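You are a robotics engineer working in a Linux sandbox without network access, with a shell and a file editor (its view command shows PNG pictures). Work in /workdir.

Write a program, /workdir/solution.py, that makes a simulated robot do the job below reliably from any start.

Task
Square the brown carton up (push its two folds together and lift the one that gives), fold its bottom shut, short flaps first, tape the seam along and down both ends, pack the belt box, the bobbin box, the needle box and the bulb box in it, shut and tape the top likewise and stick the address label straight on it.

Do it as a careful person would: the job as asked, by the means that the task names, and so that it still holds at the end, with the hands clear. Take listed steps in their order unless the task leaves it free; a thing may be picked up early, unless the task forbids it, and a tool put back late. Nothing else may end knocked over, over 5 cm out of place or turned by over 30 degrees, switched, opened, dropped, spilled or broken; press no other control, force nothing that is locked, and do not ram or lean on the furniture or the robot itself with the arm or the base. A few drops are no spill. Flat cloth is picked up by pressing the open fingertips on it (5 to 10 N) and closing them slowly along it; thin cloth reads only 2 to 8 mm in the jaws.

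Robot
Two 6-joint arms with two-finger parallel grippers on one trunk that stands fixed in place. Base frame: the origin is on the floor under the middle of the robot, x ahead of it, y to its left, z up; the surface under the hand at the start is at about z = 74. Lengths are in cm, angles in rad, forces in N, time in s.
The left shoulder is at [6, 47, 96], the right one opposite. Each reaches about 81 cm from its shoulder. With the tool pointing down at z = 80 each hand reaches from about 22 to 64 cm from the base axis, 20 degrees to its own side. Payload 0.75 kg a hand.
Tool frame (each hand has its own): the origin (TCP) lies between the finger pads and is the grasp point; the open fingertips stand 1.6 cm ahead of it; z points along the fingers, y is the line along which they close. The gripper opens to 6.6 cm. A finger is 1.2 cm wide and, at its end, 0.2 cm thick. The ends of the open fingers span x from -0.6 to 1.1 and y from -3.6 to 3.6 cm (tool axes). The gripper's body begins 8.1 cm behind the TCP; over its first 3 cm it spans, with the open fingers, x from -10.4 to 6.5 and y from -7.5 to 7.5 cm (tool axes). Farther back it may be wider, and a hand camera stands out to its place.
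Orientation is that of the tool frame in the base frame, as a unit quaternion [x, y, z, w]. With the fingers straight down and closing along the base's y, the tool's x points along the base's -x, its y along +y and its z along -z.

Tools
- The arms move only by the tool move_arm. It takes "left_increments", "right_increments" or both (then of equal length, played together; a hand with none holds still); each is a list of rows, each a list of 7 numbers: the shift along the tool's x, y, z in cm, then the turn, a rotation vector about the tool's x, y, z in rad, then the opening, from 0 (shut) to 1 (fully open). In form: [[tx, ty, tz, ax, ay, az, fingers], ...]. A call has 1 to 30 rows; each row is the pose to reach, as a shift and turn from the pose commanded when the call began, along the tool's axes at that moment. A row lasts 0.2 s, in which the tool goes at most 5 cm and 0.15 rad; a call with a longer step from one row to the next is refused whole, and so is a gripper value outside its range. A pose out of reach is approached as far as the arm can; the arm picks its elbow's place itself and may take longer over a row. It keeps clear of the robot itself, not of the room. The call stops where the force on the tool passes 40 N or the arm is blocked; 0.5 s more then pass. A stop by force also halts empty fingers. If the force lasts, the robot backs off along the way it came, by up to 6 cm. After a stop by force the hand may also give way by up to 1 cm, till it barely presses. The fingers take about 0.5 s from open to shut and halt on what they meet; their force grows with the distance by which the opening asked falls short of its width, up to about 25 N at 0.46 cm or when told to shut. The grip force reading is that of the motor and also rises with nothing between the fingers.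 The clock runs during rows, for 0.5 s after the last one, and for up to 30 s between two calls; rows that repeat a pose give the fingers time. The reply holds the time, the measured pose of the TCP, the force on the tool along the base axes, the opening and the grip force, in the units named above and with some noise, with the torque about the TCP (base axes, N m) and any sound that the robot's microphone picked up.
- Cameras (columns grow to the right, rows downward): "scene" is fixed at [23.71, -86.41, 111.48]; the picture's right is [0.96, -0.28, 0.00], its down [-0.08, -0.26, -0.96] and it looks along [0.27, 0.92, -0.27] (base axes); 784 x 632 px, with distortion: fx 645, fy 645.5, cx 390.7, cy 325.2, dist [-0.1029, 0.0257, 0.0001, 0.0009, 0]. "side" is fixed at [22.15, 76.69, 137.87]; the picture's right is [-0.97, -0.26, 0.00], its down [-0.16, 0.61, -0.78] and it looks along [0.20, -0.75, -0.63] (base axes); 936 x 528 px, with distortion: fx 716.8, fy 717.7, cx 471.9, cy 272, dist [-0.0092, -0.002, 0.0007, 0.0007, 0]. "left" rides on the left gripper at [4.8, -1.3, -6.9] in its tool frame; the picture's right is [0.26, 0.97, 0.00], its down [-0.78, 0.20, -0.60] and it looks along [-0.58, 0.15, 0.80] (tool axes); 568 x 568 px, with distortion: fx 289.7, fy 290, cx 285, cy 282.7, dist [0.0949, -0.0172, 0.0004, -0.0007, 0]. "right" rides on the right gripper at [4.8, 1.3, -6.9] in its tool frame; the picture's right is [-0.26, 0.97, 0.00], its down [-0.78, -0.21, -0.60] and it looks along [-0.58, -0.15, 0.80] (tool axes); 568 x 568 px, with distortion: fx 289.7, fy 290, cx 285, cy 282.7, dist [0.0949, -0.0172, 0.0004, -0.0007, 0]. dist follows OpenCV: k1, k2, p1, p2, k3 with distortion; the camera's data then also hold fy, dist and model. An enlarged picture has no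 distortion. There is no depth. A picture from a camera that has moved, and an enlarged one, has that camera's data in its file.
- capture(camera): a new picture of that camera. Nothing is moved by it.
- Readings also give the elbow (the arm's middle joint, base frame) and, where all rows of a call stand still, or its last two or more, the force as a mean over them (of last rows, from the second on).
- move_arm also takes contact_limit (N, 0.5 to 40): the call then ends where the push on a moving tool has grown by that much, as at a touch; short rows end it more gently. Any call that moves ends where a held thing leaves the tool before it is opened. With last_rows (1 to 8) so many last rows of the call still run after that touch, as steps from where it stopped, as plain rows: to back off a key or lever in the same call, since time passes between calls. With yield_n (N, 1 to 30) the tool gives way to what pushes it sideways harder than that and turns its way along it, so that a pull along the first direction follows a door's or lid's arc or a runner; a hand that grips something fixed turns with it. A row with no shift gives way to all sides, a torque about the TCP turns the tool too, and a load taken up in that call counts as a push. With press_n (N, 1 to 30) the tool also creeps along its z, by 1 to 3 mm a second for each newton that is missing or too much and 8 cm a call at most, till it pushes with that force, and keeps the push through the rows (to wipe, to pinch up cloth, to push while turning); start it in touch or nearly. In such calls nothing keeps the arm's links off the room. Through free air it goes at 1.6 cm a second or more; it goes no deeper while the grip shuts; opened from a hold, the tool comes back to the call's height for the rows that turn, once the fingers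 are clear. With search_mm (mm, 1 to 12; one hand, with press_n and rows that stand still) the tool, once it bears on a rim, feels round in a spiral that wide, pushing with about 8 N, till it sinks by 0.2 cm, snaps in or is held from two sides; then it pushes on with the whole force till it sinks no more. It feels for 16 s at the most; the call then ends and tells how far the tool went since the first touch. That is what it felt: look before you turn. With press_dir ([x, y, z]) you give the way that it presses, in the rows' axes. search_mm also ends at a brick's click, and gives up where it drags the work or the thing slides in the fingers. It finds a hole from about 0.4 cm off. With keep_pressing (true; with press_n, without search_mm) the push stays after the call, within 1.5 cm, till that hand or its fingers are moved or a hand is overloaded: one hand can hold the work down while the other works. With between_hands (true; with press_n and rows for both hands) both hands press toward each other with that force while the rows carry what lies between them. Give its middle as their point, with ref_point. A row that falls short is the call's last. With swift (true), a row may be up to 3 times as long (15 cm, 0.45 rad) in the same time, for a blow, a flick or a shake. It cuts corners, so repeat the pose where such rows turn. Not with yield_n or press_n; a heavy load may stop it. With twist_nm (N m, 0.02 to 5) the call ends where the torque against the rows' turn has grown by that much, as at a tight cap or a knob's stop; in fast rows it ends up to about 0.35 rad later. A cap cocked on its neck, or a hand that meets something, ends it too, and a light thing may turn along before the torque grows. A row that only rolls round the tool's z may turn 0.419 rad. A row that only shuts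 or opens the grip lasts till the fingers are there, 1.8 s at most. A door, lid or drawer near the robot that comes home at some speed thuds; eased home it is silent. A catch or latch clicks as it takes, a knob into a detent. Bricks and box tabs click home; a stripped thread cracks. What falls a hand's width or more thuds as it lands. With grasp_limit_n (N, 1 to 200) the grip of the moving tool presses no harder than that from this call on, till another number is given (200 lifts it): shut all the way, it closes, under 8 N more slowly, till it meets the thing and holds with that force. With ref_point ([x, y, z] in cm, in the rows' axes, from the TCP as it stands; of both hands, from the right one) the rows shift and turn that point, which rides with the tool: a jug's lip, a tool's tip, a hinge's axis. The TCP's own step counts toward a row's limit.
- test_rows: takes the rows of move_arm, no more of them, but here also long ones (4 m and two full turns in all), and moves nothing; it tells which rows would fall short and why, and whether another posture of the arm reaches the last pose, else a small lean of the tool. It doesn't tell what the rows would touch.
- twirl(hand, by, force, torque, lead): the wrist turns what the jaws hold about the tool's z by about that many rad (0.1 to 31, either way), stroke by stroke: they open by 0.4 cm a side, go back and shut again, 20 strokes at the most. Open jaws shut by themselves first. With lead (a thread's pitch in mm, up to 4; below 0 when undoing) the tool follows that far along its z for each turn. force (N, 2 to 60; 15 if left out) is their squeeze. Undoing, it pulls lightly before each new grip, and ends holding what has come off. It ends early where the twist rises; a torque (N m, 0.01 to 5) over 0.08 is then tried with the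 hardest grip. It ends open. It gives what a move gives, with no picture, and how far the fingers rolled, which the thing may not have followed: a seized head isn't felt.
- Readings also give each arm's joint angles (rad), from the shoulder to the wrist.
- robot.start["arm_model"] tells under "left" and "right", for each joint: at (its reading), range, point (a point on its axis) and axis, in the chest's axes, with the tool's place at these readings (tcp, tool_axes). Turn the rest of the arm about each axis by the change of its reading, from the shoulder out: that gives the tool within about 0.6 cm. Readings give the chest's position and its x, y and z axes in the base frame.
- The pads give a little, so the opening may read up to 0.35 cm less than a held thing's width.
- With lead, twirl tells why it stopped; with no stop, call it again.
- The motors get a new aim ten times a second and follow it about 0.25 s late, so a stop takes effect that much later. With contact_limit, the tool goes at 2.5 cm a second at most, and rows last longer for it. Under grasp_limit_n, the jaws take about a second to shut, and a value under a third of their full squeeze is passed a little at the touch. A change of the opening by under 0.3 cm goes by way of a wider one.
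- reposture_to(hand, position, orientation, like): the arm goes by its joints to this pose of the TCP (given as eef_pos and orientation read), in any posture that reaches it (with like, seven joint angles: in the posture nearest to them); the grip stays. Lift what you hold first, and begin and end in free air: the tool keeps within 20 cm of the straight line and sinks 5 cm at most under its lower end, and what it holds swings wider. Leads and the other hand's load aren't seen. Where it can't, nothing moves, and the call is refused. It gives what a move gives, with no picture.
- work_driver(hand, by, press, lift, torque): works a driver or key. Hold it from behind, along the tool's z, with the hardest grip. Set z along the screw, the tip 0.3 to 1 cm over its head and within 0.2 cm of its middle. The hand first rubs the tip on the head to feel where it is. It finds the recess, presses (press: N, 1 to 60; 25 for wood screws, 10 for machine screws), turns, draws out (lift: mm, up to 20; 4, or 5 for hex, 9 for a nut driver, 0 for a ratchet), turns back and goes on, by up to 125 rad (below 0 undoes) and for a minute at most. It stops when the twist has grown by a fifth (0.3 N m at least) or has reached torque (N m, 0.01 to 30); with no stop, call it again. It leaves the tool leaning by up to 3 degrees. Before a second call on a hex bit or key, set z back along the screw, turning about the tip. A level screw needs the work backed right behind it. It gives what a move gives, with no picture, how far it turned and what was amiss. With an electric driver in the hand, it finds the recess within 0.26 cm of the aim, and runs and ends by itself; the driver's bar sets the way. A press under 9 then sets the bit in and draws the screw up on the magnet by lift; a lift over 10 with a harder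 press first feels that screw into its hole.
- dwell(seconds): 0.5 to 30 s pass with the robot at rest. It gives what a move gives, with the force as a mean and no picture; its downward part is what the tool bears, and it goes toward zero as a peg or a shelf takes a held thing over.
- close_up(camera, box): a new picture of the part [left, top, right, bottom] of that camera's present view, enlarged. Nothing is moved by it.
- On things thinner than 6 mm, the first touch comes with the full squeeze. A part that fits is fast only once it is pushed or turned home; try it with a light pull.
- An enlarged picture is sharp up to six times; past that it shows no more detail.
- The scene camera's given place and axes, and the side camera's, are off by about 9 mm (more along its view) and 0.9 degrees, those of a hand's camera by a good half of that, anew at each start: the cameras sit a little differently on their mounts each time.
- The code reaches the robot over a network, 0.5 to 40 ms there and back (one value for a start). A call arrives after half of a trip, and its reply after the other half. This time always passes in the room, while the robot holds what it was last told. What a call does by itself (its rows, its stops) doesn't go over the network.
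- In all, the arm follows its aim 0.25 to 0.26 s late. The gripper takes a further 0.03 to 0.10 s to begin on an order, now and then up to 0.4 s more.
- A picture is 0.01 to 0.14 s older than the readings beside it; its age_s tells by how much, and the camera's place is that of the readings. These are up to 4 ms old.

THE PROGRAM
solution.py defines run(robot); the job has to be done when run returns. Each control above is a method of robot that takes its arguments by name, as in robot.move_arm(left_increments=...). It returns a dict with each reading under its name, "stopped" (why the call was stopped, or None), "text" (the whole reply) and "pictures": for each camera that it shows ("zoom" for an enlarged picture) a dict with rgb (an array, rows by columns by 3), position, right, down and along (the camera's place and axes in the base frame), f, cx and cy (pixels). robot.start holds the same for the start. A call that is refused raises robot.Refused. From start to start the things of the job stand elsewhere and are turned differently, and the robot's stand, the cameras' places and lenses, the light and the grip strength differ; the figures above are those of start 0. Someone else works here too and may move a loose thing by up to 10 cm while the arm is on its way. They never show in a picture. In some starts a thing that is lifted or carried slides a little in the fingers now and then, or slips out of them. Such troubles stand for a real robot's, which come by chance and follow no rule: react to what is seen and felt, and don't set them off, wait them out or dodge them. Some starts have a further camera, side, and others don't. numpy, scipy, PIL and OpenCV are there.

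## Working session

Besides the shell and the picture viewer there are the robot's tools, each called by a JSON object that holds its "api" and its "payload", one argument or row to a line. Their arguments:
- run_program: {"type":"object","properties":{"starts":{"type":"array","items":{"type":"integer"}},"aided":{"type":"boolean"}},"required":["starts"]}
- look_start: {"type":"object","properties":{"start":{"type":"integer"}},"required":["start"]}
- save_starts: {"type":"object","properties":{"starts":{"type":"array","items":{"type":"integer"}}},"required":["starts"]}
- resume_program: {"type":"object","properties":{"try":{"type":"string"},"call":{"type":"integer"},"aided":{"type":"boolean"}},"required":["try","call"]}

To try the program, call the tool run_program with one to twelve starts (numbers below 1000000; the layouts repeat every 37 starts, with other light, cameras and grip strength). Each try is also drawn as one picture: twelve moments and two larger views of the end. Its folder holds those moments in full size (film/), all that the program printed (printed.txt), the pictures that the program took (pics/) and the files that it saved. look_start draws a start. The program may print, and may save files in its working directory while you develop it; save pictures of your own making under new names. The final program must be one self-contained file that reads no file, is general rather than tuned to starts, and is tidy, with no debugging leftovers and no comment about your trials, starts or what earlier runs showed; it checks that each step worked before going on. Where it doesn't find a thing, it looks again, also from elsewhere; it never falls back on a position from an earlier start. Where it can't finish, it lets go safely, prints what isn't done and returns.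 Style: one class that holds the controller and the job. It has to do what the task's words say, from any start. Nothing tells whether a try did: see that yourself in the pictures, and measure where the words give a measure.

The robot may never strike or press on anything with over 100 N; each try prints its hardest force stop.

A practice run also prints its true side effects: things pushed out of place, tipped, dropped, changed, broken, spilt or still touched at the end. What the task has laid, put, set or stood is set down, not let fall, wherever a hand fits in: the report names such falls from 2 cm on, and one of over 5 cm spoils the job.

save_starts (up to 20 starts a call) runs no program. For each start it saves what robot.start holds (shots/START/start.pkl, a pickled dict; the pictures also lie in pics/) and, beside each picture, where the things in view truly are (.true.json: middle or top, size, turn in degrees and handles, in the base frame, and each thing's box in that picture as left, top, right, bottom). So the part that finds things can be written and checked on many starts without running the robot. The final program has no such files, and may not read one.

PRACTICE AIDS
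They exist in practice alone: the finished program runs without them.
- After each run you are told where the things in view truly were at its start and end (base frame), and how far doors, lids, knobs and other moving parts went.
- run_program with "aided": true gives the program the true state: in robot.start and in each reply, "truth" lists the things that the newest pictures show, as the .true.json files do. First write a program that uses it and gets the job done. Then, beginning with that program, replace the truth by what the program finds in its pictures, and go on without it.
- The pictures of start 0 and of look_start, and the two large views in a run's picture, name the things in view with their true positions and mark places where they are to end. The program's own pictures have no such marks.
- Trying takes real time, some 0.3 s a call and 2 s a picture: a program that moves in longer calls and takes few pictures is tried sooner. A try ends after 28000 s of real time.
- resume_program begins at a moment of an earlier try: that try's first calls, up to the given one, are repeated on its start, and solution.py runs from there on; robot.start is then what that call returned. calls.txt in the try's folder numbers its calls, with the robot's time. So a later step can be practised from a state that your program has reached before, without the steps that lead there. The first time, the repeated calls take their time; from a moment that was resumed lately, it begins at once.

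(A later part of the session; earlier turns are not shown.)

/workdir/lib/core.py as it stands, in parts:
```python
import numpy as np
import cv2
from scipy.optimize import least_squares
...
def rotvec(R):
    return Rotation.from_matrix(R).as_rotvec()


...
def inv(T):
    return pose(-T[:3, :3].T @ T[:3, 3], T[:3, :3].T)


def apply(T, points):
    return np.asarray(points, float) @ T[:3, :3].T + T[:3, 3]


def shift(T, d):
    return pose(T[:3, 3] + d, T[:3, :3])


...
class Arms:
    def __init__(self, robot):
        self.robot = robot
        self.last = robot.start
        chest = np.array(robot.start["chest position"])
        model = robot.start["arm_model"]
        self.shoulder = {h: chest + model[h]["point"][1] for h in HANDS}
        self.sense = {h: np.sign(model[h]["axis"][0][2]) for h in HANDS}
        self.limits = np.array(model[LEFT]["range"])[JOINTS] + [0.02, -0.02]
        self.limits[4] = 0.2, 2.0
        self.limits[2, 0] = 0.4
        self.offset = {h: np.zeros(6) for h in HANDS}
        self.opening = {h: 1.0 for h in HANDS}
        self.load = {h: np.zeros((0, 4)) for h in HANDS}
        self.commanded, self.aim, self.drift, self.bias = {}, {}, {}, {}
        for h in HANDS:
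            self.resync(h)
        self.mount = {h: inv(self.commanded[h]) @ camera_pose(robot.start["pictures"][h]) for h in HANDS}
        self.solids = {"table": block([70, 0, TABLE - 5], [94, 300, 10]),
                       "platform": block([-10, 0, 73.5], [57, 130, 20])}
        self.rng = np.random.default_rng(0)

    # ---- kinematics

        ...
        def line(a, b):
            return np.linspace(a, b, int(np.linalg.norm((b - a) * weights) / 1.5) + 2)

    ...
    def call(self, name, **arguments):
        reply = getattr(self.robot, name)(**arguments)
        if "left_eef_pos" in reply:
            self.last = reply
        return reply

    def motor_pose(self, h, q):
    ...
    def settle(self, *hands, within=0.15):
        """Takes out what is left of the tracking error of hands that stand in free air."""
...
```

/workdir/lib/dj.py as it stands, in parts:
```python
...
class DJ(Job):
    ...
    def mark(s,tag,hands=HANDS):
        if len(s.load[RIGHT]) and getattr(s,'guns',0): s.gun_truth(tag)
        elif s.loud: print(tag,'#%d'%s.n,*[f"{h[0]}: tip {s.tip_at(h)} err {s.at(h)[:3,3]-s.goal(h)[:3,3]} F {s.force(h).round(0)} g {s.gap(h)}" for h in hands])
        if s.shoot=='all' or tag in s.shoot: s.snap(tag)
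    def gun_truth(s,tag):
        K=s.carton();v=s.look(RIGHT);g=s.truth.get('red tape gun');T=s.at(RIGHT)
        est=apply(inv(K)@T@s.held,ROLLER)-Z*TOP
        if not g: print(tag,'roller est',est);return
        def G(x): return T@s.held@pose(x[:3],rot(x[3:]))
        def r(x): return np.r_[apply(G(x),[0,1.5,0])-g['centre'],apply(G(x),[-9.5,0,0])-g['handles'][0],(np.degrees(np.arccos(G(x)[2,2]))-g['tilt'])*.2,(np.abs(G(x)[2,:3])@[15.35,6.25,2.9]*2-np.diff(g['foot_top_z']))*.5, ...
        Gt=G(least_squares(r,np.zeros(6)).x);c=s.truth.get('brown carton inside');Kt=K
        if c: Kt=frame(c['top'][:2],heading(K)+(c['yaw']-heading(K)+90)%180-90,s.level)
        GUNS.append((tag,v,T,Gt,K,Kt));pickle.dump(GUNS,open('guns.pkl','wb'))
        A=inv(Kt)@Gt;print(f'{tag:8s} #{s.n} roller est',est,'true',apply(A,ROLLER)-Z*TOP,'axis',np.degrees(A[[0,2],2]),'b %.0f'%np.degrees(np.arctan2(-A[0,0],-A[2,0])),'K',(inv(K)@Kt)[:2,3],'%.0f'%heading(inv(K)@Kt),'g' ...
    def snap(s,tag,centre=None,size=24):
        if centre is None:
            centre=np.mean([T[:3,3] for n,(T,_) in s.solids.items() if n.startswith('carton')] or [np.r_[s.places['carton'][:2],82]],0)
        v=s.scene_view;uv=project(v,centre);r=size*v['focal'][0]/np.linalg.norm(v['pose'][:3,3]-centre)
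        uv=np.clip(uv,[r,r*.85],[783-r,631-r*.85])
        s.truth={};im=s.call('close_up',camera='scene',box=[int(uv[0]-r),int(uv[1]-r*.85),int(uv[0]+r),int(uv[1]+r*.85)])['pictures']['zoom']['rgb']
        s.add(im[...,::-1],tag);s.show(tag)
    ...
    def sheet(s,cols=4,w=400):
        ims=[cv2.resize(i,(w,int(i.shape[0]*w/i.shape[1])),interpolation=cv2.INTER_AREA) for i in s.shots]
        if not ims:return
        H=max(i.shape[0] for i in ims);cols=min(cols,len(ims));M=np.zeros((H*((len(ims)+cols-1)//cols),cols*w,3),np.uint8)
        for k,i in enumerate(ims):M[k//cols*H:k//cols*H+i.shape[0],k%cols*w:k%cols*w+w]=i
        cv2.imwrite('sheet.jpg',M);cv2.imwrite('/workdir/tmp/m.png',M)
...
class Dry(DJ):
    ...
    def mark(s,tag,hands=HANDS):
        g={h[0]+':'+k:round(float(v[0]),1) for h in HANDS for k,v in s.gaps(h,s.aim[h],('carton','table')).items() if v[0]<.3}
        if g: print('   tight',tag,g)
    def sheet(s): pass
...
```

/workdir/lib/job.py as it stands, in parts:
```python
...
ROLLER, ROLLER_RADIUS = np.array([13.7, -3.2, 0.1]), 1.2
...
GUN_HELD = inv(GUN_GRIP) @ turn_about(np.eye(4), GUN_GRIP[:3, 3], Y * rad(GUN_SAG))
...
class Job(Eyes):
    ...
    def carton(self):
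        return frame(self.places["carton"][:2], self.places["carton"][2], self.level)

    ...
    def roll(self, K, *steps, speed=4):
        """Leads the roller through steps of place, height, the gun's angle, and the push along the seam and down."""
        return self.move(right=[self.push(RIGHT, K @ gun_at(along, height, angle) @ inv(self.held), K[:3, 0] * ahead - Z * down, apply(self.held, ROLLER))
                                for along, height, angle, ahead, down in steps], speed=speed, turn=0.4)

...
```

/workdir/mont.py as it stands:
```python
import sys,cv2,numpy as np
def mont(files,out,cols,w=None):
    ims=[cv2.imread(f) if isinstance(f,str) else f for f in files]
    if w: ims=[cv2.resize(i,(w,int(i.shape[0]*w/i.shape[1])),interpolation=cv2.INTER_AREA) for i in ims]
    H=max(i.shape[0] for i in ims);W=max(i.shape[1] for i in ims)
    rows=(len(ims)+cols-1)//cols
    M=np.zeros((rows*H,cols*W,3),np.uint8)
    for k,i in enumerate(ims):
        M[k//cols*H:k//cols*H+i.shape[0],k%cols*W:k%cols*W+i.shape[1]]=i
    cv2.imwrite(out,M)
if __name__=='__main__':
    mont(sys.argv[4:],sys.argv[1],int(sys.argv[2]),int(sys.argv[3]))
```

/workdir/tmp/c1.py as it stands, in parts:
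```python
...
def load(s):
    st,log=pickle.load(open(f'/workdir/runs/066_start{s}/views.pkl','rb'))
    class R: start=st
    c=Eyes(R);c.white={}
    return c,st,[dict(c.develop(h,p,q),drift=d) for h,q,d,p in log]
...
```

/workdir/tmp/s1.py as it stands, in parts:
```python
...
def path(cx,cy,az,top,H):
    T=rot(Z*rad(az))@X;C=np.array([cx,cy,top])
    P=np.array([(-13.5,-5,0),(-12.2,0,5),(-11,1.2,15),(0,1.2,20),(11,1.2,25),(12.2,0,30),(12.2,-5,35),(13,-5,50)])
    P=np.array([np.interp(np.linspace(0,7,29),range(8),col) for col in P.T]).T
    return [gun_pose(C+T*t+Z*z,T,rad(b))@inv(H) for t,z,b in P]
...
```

```bash
cd /workdir; head -12 runs/078_start3/printed.txt
```

```text
resume /workdir/runs/077_start3/near.pkl 0.13
   gun [ 0.7  0.1  0.8  0.2  1.3 -0.1] [[35, 89], [39, 51]] [14.8  3.2 15. ]
before   #254 roller est [-14.9   0.   -5.5] true [-15.5   2.5  -5. ] axis [-2.7  5. ] b -19 K [-0.3 -0.8] 1 g 2.17
wall     #256 roller est [-11.3   0.3  -5.1] true [-13.4   1.7  -5.5] axis [0.8 4. ] b -15 K [-0.3 -0.8] 1 g 2.26
   T wall [36.3, -14.1, 86.6]y-36.0t90 bbf:87 fbf:91 lbf:107 rbf:103 rw:89
wall up  #259 roller est [-10.8   0.    0.3] true [-13.5   1.9  -0.4] axis [-3.1  3. ] b -13 K [-0.3 -0.8] 1 g 2.29
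   gun [ 0.7  0.2 -0.5 -0.2  0.   0.3] [[48, 79], [25, 45]] [14.5  3.5 14. ]
over     #266 roller est [-10.3  -0.1   2.5] true [-11.1  -1.1   1.8] axis [ 5.3 -0.9] b 3 K [-0.3 -0.8] 1 g 2.18
   ! 267 ['heard: rip']
landed   #268 roller est [-10.7  -0.4   1.8] true [-11.2  -0.9   1.4] axis [ 3.1 -0.9] b 2 K [-0.3 -0.8] 1 g 2.17
   T landed [36.3, -14.1, 86.6]y-36.0t90 bbf:91 fbf:91 lbf:108 rbf:104 rw:89
   ! 270 ['heard: rip, rip, rip']
```

View /workdir/tmp/m.png

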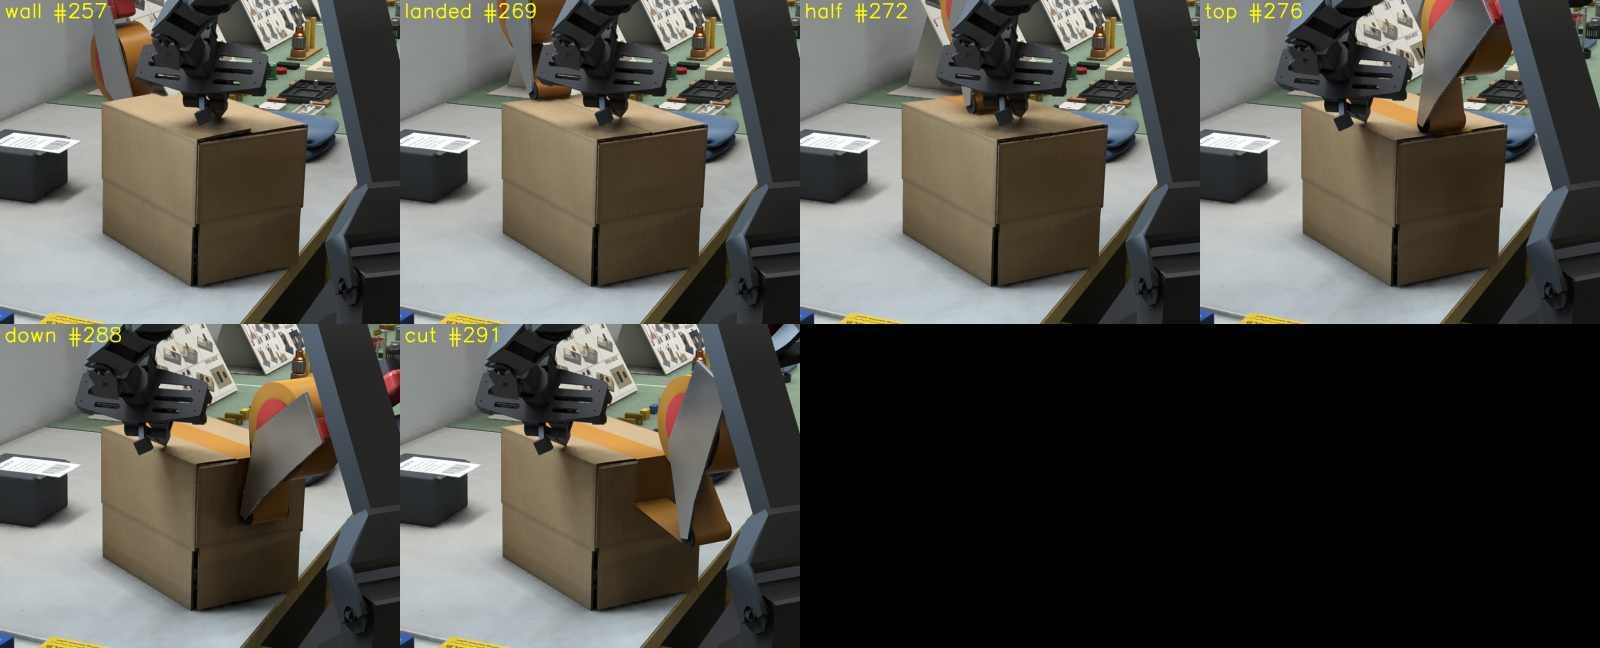

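```bash
cd /workdir; cat > tmp/g3.py <<'E'
import sys; sys.path.insert(0,'/workdir/lib')
from dj import *
np.set_printoptions(precision=2)
D=pickle.load(open('runs/078_start3/guns.pkl','rb'))
ims=[]
for tag,v,T,Gt,K,Kt in D:
    H=inv(T)@shift(Gt,[-.8,-.2,0]);print(tag,'rot',np.degrees(rotvec(H[:3,:3]@GUN_HELD[:3,:3].T)),'tip',apply(inv(H),[0,0,TIP]),'roller',apply(H,ROLLER))
    if tag in('before','over','half','top','behind','cut'): ims.append(cv2.resize((255*(v['rgb'][:330,:420,::-1]/255.)**.7).astype(np.uint8),None,fx=1.25,fy=1.25))
cv2.imwrite('tmp/m.png',np.vstack([np.hstack(ims[:3]),np.hstack(ims[3:])]))
E
python tmp/g3.py
```

```text
before rot [-0.19  7.49 -2.93] tip [-5.71  0.42 -1.42] roller [15.73  2.91 13.27]
wall rot [ 5.37  5.07 -3.68] tip [-5.75  0.28 -1.45] roller [15.27  1.31 14.16]
wall up rot [ 4.07  5.84 -7.86] tip [-5.79  0.45 -1.47] roller [15.63  0.68 13.89]
over rot [ 4.12 -0.61  1.62] tip [-5.66  0.31 -1.59] roller [13.77  2.92 15.45]
landed rot [1.43 0.08 0.44] tip [-5.59  0.36 -1.66] roller [14.01  3.33 15.03]
half rot [ 1.05  0.06 -0.71] tip [-5.66  0.23 -1.78] roller [14.21  3.01 14.99]
top rot [ 4.29  0.75 -4.28] tip [-5.65 -0.06 -1.91] roller [14.57  1.07 14.82]
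behind rot [-0.06 -0.5  -0.44] tip [-5.57 -0.08 -1.9 ] roller [14.09  3.03 14.92]
last rot [-3.72 -1.89  1.53] tip [-5.53 -0.04 -1.82] roller [13.55  4.39 15.03]
down rot [-3.75 -1.75  2.23] tip [-5.58 -0.07 -1.87] roller [13.61  4.54 15.  ]
cut rot [-3.43 -1.85  1.55] tip [-5.66 -0.01 -1.92] roller [13.72  4.37 15.08]
```

View /workdir/tmp/m.png

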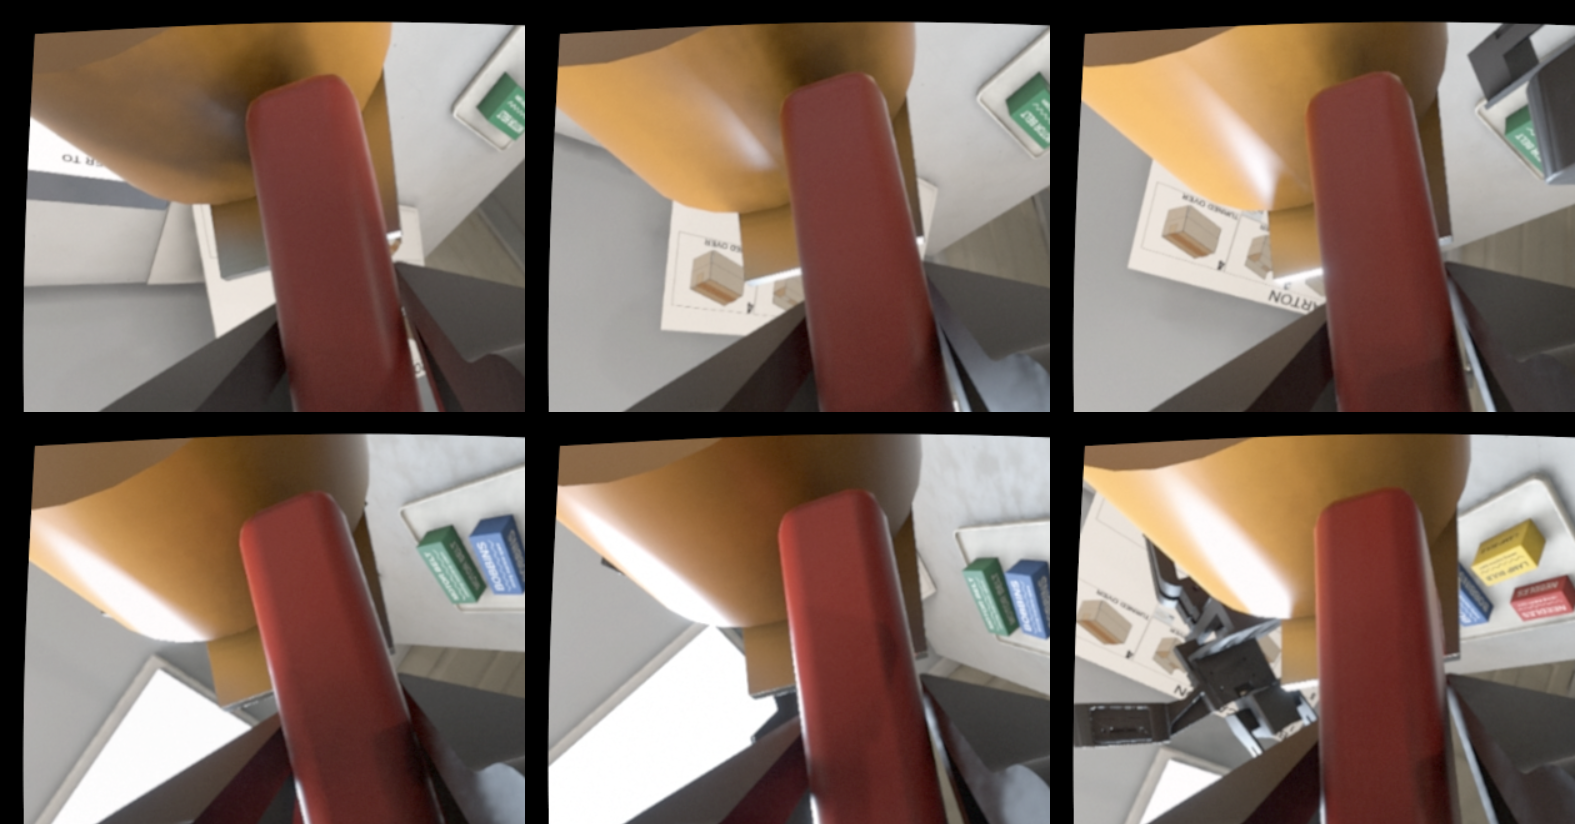

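```bash
cd /workdir
python - <<'E'
s=open('lib/dj.py').read()
s=s.replace("        GUNS.append(","        s.true_held=inv(T)@K@inv(Kt)@Gt\n        GUNS.append(")
open('lib/dj.py','w').write(s)
E
cat > solution.py <<'E'
import sys; sys.path.insert(0,'/workdir/lib')
from dj import *
def run(robot):
    c=DJ(robot);c.guns=1;K=c.carton();wall=12.55
    def fix(tag): c.mark(tag);c.held=c.true_held
    fix('start');c.roll(K,(-15,-5.5,-20,0,0));c.settle(RIGHT)
    for y in(3,2.4,1.8,1.2,.6,0):
        fix('air');Ky=shift(K,K[:3,1]*y)
        c.roll(Ky,(-14.5,-5.5,-20,0,0));c.roll(Ky,(-wall,-5.5,-20,2,0),(-wall,-5.5,-20,6,0));got='rip' in c.last['text'];c.mark(f'y{y}')
        if got: break
        c.roll(Ky,(-wall,-5.5,-20,0,0),(-15,-5.5,-20,0,0))
    c.snap('wall')
    for z in(-4.5,-3.5,-2.5,-1.5,-.5): c.roll(Ky,(-wall,z,-20,6,0));c.mark(f'z{z}')
    c.roll(K,(-wall,-.8,-20,0,0),(-wall-.5,2.2,-10,0,0));fix('air')
    for y in(3,2.4,1.8,1.2,.6,0):
        fix('air');Ky=shift(K,-K[:3,1]*y)
        c.roll(Ky,(-10.3,2.4,0,0,0));c.roll(Ky,(-10.3,1.2,0,0,8));got='rip' in c.last['text'];c.mark(f'y{y}')
        if got: break
        c.roll(Ky,(-10.3,2.4,0,0,0))
    for t in range(-9,-1): c.roll(Ky,(t,1.2,0,1,8));c.mark(f't{t}')
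    c.snap('top');c.sheet()
E
```

```text
(no output)
```

{"api": "resume_program", "payload": {
  "try": "077_start3",
  "call": 249,
  "aided": true
}}

```text
start 3: the program ran to its end; ended at 446 s after 43 calls; force stops 0; side effects: pk carton front bottom is still touched; pk gun is still touched; picture: runs/079_start3/film.png
truly, at the start (base frame, cm): brown carton middle [49.9, 3.3, 74.2], turned -92.0 degrees; belt box middle [59.5, 30.8, 75.9], turned -90.0 degrees; brown carton inside top [45.4, 3.5, 81.8], turned -92.0 degrees; bobbin box middle [51.0, 30.7, 75.8], turned -95.0 degrees; needle box middle [41.2, 35.8, 75.6], turned -4.0 degrees; bulb box middle [40.8, 27.3, 76.1], turned 1.0 degrees; address label middle [71.2, -20.6, 81.5], turned -88.0 degrees; brown carton back bottom flap middle [40.6, -11.4, 75.1], turned to 0.0 degrees (shut 90.0, open 0.0); brown carton right bottom flap middle [40.9, -14.9, 74.4], turned to -0.0 degrees (shut 90.0, open 0.0); brown carton front bottom flap middle [41.0, 3.6, 74.2], turned to 0.0 degrees (shut 90.0, open 0.0); brown carton back wall middle [49.5, -11.6, 75.1], turned to 178.0 degrees (shut 90.0, open 0.0); brown carton left bottom flap middle [41.5, 7.1, 74.8], turned to 0.0 degrees (shut 90.0, open 0.0); brown carton right wall middle [49.4, -15.2, 74.4], turned to 2.0 degrees (shut 90.0, open 0.0); brown carton left wall middle [50.0, 6.8, 74.8], turned to 2.0 degrees (shut 90.0, open 0.0); brown carton back top flap middle [58.3, -11.9, 75.1], turned to 0.0 degrees (shut 90.0, open 0.0); brown carton right top flap middle [57.8, -15.4, 74.4], turned to -0.0 degrees (shut 90.0, open 0.0)
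truly, at the end (base frame, cm): brown carton middle [36.3, -14.1, 86.6], turned -36.0 degrees; belt box middle [59.5, 30.8, 75.9], turned -90.0 degrees; brown carton inside top [40.8, -7.9, 91.1], turned -36.0 degrees; bobbin box middle [51.0, 30.7, 75.8], turned -95.0 degrees; needle box middle [41.2, 35.8, 75.6], turned -4.0 degrees; bulb box middle [40.8, 27.3, 76.1], turned 1.0 degrees; address label middle [71.2, -20.6, 81.5], turned -88.0 degrees; brown carton left bottom flap middle [34.8, -3.5, 90.2], turned to 107.0 degrees (shut 90.0, open 0.0); brown carton front bottom flap middle [38.6, -11.0, 91.6], turned to 91.3 degrees (shut 90.0, open 0.0); brown carton back bottom flap middle [43.2, -4.8, 91.6], turned to 91.1 degrees (shut 90.0, open 0.0); red tape gun middle [47.8, -9.2, 106.8], turned -167.0 degrees; brown carton left wall middle [31.8, -1.3, 86.6], turned to 89.4 degrees (shut 90.0, open 0.0); brown carton back wall middle [45.5, -1.7, 86.6], turned to 90.6 degrees (shut 90.0, open 0.0); brown carton left top flap middle [31.8, -1.2, 78.1], turned to -1.2 degrees (shut 90.0, open 0.0); brown carton front top flap middle [36.4, -13.9, 77.8], turned to 3.1 degrees (shut 90.0, open 0.0); brown carton back top flap middle [45.5, -1.7, 77.8], turned to -0.1 degrees (shut 90.0, open 0.0)
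truly, parts that move: brown carton back bottom flap turns from 90 (shut) to 0 (open) degrees: 0 at the start, 0 to 91.1 on the way, 91.1 at the end; brown carton right bottom flap turns from 90 (shut) to 0 (open) degrees: -0 at the start, -0 to 103 on the way, 103 at the end; brown carton front bottom flap turns from 90 (shut) to 0 (open) degrees: 0 at the start, 0 to 91.3 on the way, 91.3 at the end; brown carton back wall turns from 90 (shut) to 0 (open) degrees: 178 at the start, 90.6 to 178 on the way, 90.6 at the end; brown carton left bottom flap turns from 90 (shut) to 0 (open) degrees: 0 at the start, 0 to 107 on the way, 107 at the end; brown carton right wall turns from 90 (shut) to 0 (open) degrees: 2 at the start, 2 to 89.4 on the way, 89.4 at the end; brown carton left wall turns from 90 (shut) to 0 (open) degrees: 2 at the start, 2 to 89.4 on the way, 89.4 at the end; brown carton back top flap turns from 90 (shut) to 0 (open) degrees: 0 at the start, -0.1 to 0 on the way, -0.1 at the end
resume /workdir/runs/077_start3/near.pkl 0.13
start    #250 roller est [-15.3   0.   -3.1] true [-15.5   2.6  -3.5] axis [-2.  6.] b -19 K [-0.3 -0.8] 1 g 2.17
air      #255 roller est [-15.3  -0.1  -5.5] true [-15.7   0.2  -5.5] axis [-1.4 -0. ] b -19 K [-0.3 -0.8] 1 g 2.17
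y3       #258 roller est [-11.7   3.1  -5.8] true [-13.4   2.7  -7. ] axis [ 1.6 -0. ] b -16 K [-0.3 -0.8] 1 g 2.32
   T wall [36.3, -14.1, 86.6]y-36.0t90 bbf:87 fbf:91 lbf:107 rbf:103 rw:89
z-4.5    #261 roller est [-11.4   3.1  -4.7] true [-13.3   2.2  -6. ] axis [ 4.3 -0.1] b -16 K [-0.3 -0.8] 1 g 2.33
z-3.5    #263 roller est [-11.4   3.1  -3.7] true [-13.4   2.2  -5. ] axis [ 4.7 -0. ] b -15 K [-0.3 -0.8] 1 g 2.33
z-2.5    #265 roller est [-11.5   3.1  -2.8] true [-13.4   2.8  -4.1] axis [ 0.3 -0.1] b -15 K [-0.3 -0.8] 1 g 2.33
z-1.5    #267 roller est [-11.4   3.1  -1.7] true [-13.4   1.6  -3. ] axis [ 8.3 -0.1] b -15 K [-0.3 -0.8] 1 g 2.33
z-0.5    #269 roller est [-11.4   3.2  -0.7] true [-13.5   2.3  -2.1] axis [ 3.8 -0.1] b -15 K [-0.3 -0.8] 1 g 2.33
air      #271 roller est [-13.1  -0.1   1.7] true [-13.5  -2.4   1.3] axis [13.5 -1.9] b -9 K [-0.3 -0.8] 1 g 2.18
air      #272 roller est [-13.5  -2.4   1.3] true [-13.5  -2.5   1.3] axis [14.6 -1.9] b -9 K [-0.3 -0.8] 1 g 2.18
   ! 274 ['heard: rip']
y3       #275 roller est [-10.7  -3.3   1.2] true [-10.9  -1.9   1.2] axis [-6.1  2.1] b 1 K [-0.3 -0.8] 1 g 2.17
   ! 276 ['heard: rip']
t-9      #277 roller est [-9.1 -2.8  1.2] true [-8.5 -1.   1.4] axis [-11.2   3.2] b -2 K [-0.4 -0.7] 1 g 2.17
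   ! 278 ['heard: rip']
t-8      #279 roller est [-8.  -2.8  1.2] true [-7.7 -0.7  1.4] axis [-14.7   3.1] b -2 K [-0.4 -0.7] 1 g 2.17
t-7      #281 roller est [-7.  -2.8  1.2] true [-6.7 -0.8  1.4] axis [-14.7   3.1] b -2 K [-0.4 -0.7] 1 g 2.17
   ! 282 ['heard: rip']
t-6      #283 roller est [-5.9 -2.8  1.2] true [-5.5 -0.7  1.4] axis [-14.7   3.1] b -2 K [-0.4 -0.7] 1 g 2.17
t-5      #285 roller est [-4.9 -2.8  1.2] true [-4.5 -0.7  1.4] axis [-14.7   3.1] b -2 K [-0.4 -0.7] 1 g 2.17
   ! 286 ['heard: rip']
t-4      #287 roller est [-3.9 -2.8  1.2] true [-3.5 -0.8  1.4] axis [-14.7   3.1] b -2 K [-0.4 -0.7] 1 g 2.17
   ! 288 ['heard: rip']
t-3      #289 roller est [-2.9 -2.8  1.2] true [-2.6 -0.7  1.4] axis [-16.2   3.1] b -1 K [-0.4 -0.7] 1 g 2.17
t-2      #291 roller est [-1.8 -2.9  1.2] true [-2.2 -1.5  1.2] axis [-8.5  3. ] b 1 K [-0.4 -0.7] 1 g 2.17
   T top [36.3, -14.1, 86.6]y-36.0t90 bbf:91 fbf:91 ftf:3 lbf:107
```

```bash
cd /workdir; python mont.py tmp/m.png 2 780 runs/079_start3/snap_02.jpg $(ls runs/079_start3/film/* | tail -3)
```

```text
(no output)
```

View /workdir/tmp/m.png

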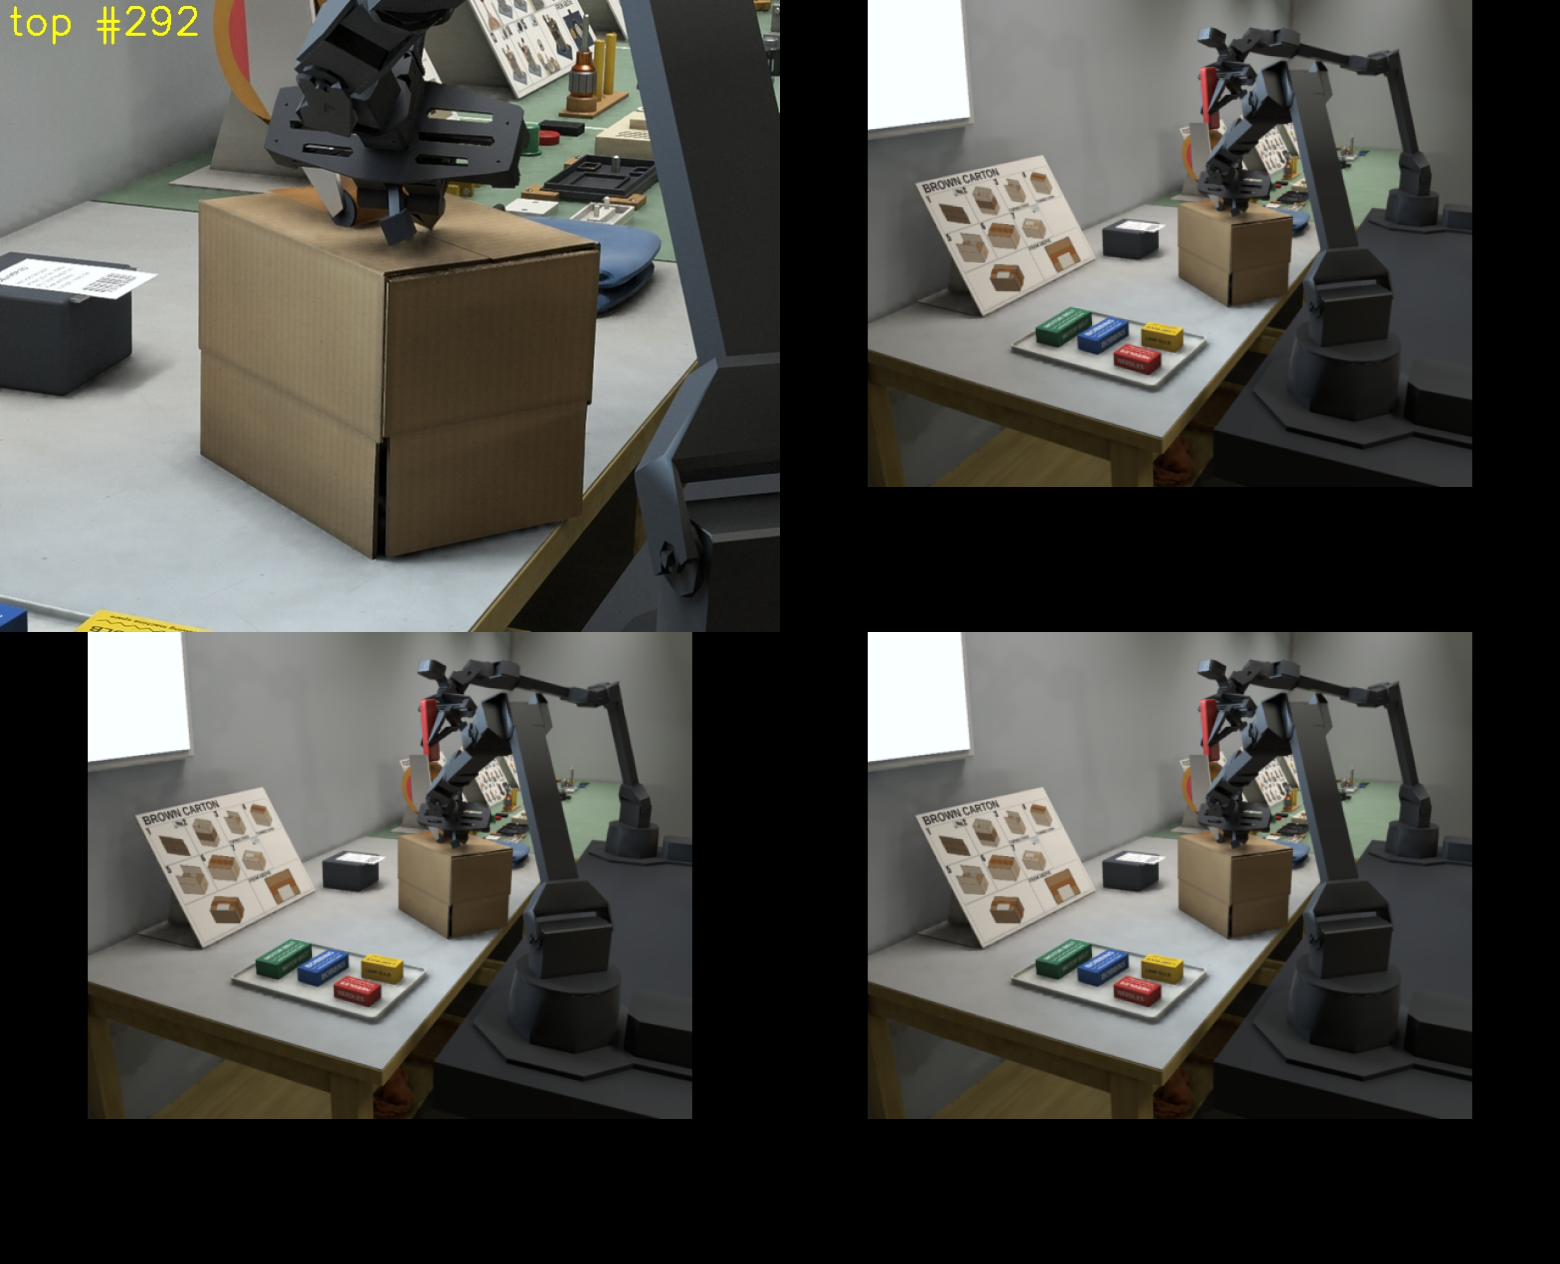

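```bash
cd /workdir; python - <<'E'
s=open('lib/dj.py').read()
s=s.replace("*.5,x[3:]*.05]\n        Gt","*.5,(inv(T)@G(x))[[0,2],1]*4]\n        Gt")
open('lib/dj.py','w').write(s)
s=open('lib/core.py').read()
s=s.replace('''            self.last = reply
''','''            self.last = reply
            self.heard += [sound for line in re.findall(r"heard: (.*)", reply["text"]) for sound in line.split(", ")]
''')
s=s.replace("import numpy as np\n","import re\n\nimport numpy as np\n",1)
s=s.replace("        self.rng = np.random.default_rng(0)\n","        self.rng = np.random.default_rng(0)\n        self.heard = []\n")
open('lib/core.py','w').write(s)
E
sed -i "s/got='rip' in c.last\['text'\]/got='rip' in c.heard/; s/fix('air');Ky=/c.heard=[];fix('air');Ky=/; s/for t in range(-9,-1).*/c.roll(Ky,(-2,1.2,0,1,8));c.mark('half')/" solution.py; cat solution.py
```

```text
import sys; sys.path.insert(0,'/workdir/lib')
from dj import *
def run(robot):
    c=DJ(robot);c.guns=1;K=c.carton();wall=12.55
    def fix(tag): c.mark(tag);c.held=c.true_held
    fix('start');c.roll(K,(-15,-5.5,-20,0,0));c.settle(RIGHT)
    for y in(3,2.4,1.8,1.2,.6,0):
        c.heard=[];fix('air');Ky=shift(K,K[:3,1]*y)
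        c.roll(Ky,(-14.5,-5.5,-20,0,0));c.roll(Ky,(-wall,-5.5,-20,2,0),(-wall,-5.5,-20,6,0));got='rip' in c.heard;c.mark(f'y{y}')
        if got: break
        c.roll(Ky,(-wall,-5.5,-20,0,0),(-15,-5.5,-20,0,0))
    c.snap('wall')
    for z in(-4.5,-3.5,-2.5,-1.5,-.5): c.roll(Ky,(-wall,z,-20,6,0));c.mark(f'z{z}')
    c.roll(K,(-wall,-.8,-20,0,0),(-wall-.5,2.2,-10,0,0));fix('air')
    for y in(3,2.4,1.8,1.2,.6,0):
        c.heard=[];fix('air');Ky=shift(K,-K[:3,1]*y)
        c.roll(Ky,(-10.3,2.4,0,0,0));c.roll(Ky,(-10.3,1.2,0,0,8));got='rip' in c.heard;c.mark(f'y{y}')
        if got: break
        c.roll(Ky,(-10.3,2.4,0,0,0))
    c.roll(Ky,(-2,1.2,0,1,8));c.mark('half')
    c.snap('top');c.sheet()
```

{"api": "resume_program", "payload": {
  "try": "077_start3",
  "call": 249,
  "aided": true
}}

```text
start 3: the program ran to its end; ended at 481 s after 70 calls; force stops 0; side effects: pk carton front bottom is still touched; pk gun is still touched; picture: runs/080_start3/film.png
truly, at the start (base frame, cm): brown carton middle [49.9, 3.3, 74.2], turned -92.0 degrees; belt box middle [59.5, 30.8, 75.9], turned -90.0 degrees; brown carton inside top [45.4, 3.5, 81.8], turned -92.0 degrees; bobbin box middle [51.0, 30.7, 75.8], turned -95.0 degrees; needle box middle [41.2, 35.8, 75.6], turned -4.0 degrees; bulb box middle [40.8, 27.3, 76.1], turned 1.0 degrees; address label middle [71.2, -20.6, 81.5], turned -88.0 degrees; brown carton back bottom flap middle [40.6, -11.4, 75.1], turned to 0.0 degrees (shut 90.0, open 0.0); brown carton right bottom flap middle [40.9, -14.9, 74.4], turned to -0.0 degrees (shut 90.0, open 0.0); brown carton front bottom flap middle [41.0, 3.6, 74.2], turned to 0.0 degrees (shut 90.0, open 0.0); brown carton back wall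 middle [49.5, -11.6, 75.1], turned to 178.0 degrees (shut 90.0, open 0.0); brown carton left bottom flap middle [41.5, 7.1, 74.8], turned to 0.0 degrees (shut 90.0, open 0.0); brown carton right wall middle [49.4, -15.2, 74.4], turned to 2.0 degrees (shut 90.0, open 0.0); brown carton left wall middle [50.0, 6.8, 74.8], turned to 2.0 degrees (shut 90.0, open 0.0); brown carton back top flap middle [58.3, -11.9, 75.1], turned to 0.0 degrees (shut 90.0, open 0.0); brown carton right top flap middle [57.8, -15.4, 74.4], turned to -0.0 degrees (shut 90.0, open 0.0)
truly, at the end (base frame, cm): brown carton middle [36.3, -14.1, 86.6], turned -36.0 degrees; belt box middle [59.5, 30.8, 75.9], turned -90.0 degrees; brown carton inside top [40.8, -7.9, 91.1], turned -36.0 degrees; bobbin box middle [51.0, 30.7, 75.8], turned -95.0 degrees; needle box middle [41.2, 35.8, 75.6], turned -4.0 degrees; bulb box middle [40.8, 27.3, 76.1], turned 1.0 degrees; address label middle [71.2, -20.6, 81.5], turned -88.0 degrees; brown carton left bottom flap middle [34.7, -3.5, 90.2], turned to 107.0 degrees (shut 90.0, open 0.0); brown carton front bottom flap middle [38.5, -11.0, 91.6], turned to 91.3 degrees (shut 90.0, open 0.0); brown carton back bottom flap middle [43.2, -4.8, 91.6], turned to 91.1 degrees (shut 90.0, open 0.0); red tape gun middle [46.8, -10.8, 107.0], turned 131.0 degrees; brown carton left wall middle [31.8, -1.3, 86.6], turned to 89.4 degrees (shut 90.0, open 0.0); brown carton back wall middle [45.4, -1.7, 86.6], turned to 90.6 degrees (shut 90.0, open 0.0); brown carton right wall middle [49.9, -14.5, 86.6], turned to 89.4 degrees (shut 90.0, open 0.0); brown carton left top flap middle [31.7, -1.3, 78.1], turned to -1.2 degrees (shut 90.0, open 0.0); brown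 carton front top flap middle [36.4, -13.9, 77.8], turned to 3.2 degrees (shut 90.0, open 0.0)
truly, parts that move: brown carton back bottom flap turns from 90 (shut) to 0 (open) degrees: 0 at the start, 0 to 91.1 on the way, 91.1 at the end; brown carton right bottom flap turns from 90 (shut) to 0 (open) degrees: -0 at the start, -0 to 103 on the way, 103 at the end; brown carton front bottom flap turns from 90 (shut) to 0 (open) degrees: 0 at the start, 0 to 91.3 on the way, 91.3 at the end; brown carton back wall turns from 90 (shut) to 0 (open) degrees: 178 at the start, 90.6 to 178 on the way, 90.6 at the end; brown carton left bottom flap turns from 90 (shut) to 0 (open) degrees: 0 at the start, 0 to 107 on the way, 107 at the end; brown carton right wall turns from 90 (shut) to 0 (open) degrees: 2 at the start, 2 to 89.4 on the way, 89.4 at the end; brown carton left wall turns from 90 (shut) to 0 (open) degrees: 2 at the start, 2 to 89.4 on the way, 89.4 at the end; brown carton back top flap turns from 90 (shut) to 0 (open) degrees: 0 at the start, -0.5 to 0 on the way, -0.5 at the end
2   1.4  -5.6] true [-12.7   1.6  -6.1] axis [-0.1  1. ] b -19 K [-0.4 -0.7] 1 g 2.3
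air      #275 roller est [-15.1   1.2  -5.4] true [-15.2   0.7  -5.6] axis [ 0.4 -1.2] b -19 K [-0.4 -0.7] 1 g 2.24
y0.6     #278 roller est [-12.2   0.9  -5.6] true [-12.8   0.7  -6. ] axis [ 0.5 -0.1] b -20 K [-0.4 -0.7] 1 g 2.3
air      #280 roller est [-15.1   0.7  -5.3] true [-15.    0.   -5.4] axis [ 0.7 -1.9] b -20 K [-0.4 -0.7] 1 g 2.24
y0       #283 roller est [-12.3   0.3  -5.7] true [-12.8   0.1  -6. ] axis [ 0.7 -0.1] b -20 K [-0.4 -0.7] 1 g 2.29
   T wall [36.3, -14.1, 86.6]y-36.0t90 bbf:87 fbf:91 ftf:3 lbf:107 rw:89
z-4.5    #287 roller est [-12.4   0.   -4.7] true [-12.7  -0.8  -5. ] axis [ 1.3 -1.8] b -20 K [-0.4 -0.7] 1 g 2.29
   ! 288 ['heard: rip']
z-3.5    #289 roller est [-12.2   0.2  -3.5] true [-12.9  -0.6  -4. ] axis [ 1.1 -1.9] b -19 K [-0.4 -0.7] 1 g 2.3
z-2.5    #291 roller est [-12.2   0.2  -2. ] true [-12.8  -0.6  -2.5] axis [ 1.5 -2.1] b -19 K [-0.4 -0.7] 1 g 2.3
   ! 292 ['heard: rip']
z-1.5    #293 roller est [-12.2   0.2  -1. ] true [-12.7  -0.5  -1.5] axis [ 1.1 -1.9] b -19 K [-0.4 -0.7] 1 g 2.3
z-0.5    #295 roller est [-12.2   0.2   0. ] true [-12.7  -0.5  -0.5] axis [ 1.  -1.9] b -19 K [-0.4 -0.7] 1 g 2.3
air      #297 roller est [-13.1  -0.1   1.9] true [-12.8  -1.6   1.8] axis [ 1.9 -4. ] b -11 K [-0.4 -0.7] 1 g 2.22
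air      #298 roller est [-12.8  -1.6   1.8] true [-12.8  -1.6   1.8] axis [ 1.9 -4. ] b -11 K [-0.4 -0.7] 1 g 2.22
y3       #301 roller est [-10.6  -2.9   1.2] true [-9.8 -2.8  1.4] axis [0.3 0.1] b -2 K [-0.4 -0.7] 1 g 2.17
air      #303 roller est [-10.3  -3.    3.1] true [-9.4 -3.   3.2] axis [ 0.7 -1. ] b -3 K [-0.4 -0.7] 1 g 2.17
y2.4     #306 roller est [-10.6  -2.2   1.2] true [-10.7  -2.4   1.4] axis [0.3 0.1] b 1 K [-0.4 -0.7] 1 g 2.17
air      #308 roller est [-10.2  -2.4   3.1] true [-10.1  -2.3   3.2] axis [0.3 0.1] b -1 K [-0.4 -0.7] 1 g 2.17
y1.8     #311 roller est [-10.3  -1.6   1.3] true [-10.4  -1.8   1.3] axis [-0.  -0.1] b 0 K [-0.4 -0.7] 1 g 2.17
air      #313 roller est [-10.1  -2.1   2.9] true [-10.   -2.3   3. ] axis [ 0.2 -1. ] b -0 K [-0.4 -0.7] 1 g 2.16
   ! 315 ['heard: rip']
y1.2     #316 roller est [-10.3  -1.1   1.3] true [-10.1  -1.    1.4] axis [0.3 0.1] b -1 K [-0.4 -0.7] 1 g 2.17
   ! 317 ['heard: rip, rip']
half     #318 roller est [-1.8 -1.   1.4] true [-1.6 -1.1  1.4] axis [ 0.1 -0.2] b -1 K [-0.4 -0.7] 1 g 2.16
   T top [36.3, -14.1, 86.6]y-36.0t90 bbf:91 fbf:91 ftf:3 lbf:107 rw:89
```

```bash
cd /workdir; head -14 runs/080_start3/printed.txt
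```

```text
resume /workdir/runs/077_start3/near.pkl 0.13
start    #250 roller est [-15.3   0.   -3.1] true [-15.4   2.4  -3.5] axis [-1.  6.] b -19 K [-0.3 -0.8] 1 g 2.17
air      #255 roller est [-15.2   0.1  -5.3] true [-15.3   0.1  -5.2] axis [-0.2  0.1] b -20 K [-0.3 -0.8] 1 g 2.17
y3       #258 roller est [-11.9   3.2  -5.5] true [-12.9   3.1  -6.2] axis [0.3 0.1] b -18 K [-0.3 -0.8] 1 g 2.26
air      #260 roller est [-15.    3.   -5.4] true [-15.6   2.6  -5.8] axis [ 0.4 -1.2] b -17 K [-0.3 -0.8] 1 g 2.2
y2.4     #263 roller est [-12.    2.6  -5.5] true [-12.9   2.5  -6.1] axis [-0.1  0. ] b -18 K [-0.3 -0.8] 1 g 2.29
air      #265 roller est [-15.    2.5  -5.4] true [-15.    2.   -5.6] axis [ 0.6 -1.2] b -19 K [-0.3 -0.8] 1 g 2.22
y1.8     #268 roller est [-12.    2.   -5.6] true [-12.7   1.9  -6. ] axis [ 0.1 -0. ] b -19 K [-0.4 -0.7] 1 g 2.3
air      #270 roller est [-15.    1.8  -5.4] true [-15.1   1.   -5.5] axis [ 0.9 -2.1] b -19 K [-0.4 -0.7] 1 g 2.23
y1.2     #273 roller est [-12.2   1.4  -5.6] true [-12.7   1.6  -6.1] axis [-0.1  1. ] b -19 K [-0.4 -0.7] 1 g 2.3
air      #275 roller est [-15.1   1.2  -5.4] true [-15.2   0.7  -5.6] axis [ 0.4 -1.2] b -19 K [-0.4 -0.7] 1 g 2.24
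y0.6     #278 roller est [-12.2   0.9  -5.6] true [-12.8   0.7  -6. ] axis [ 0.5 -0.1] b -20 K [-0.4 -0.7] 1 g 2.3
air      #280 roller est [-15.1   0.7  -5.3] true [-15.    0.   -5.4] axis [ 0.7 -1.9] b -20 K [-0.4 -0.7] 1 g 2.24
y0       #283 roller est [-12.3   0.3  -5.7] true [-12.8   0.1  -6. ] axis [ 0.7 -0.1] b -20 K [-0.4 -0.7] 1 g 2.29
```

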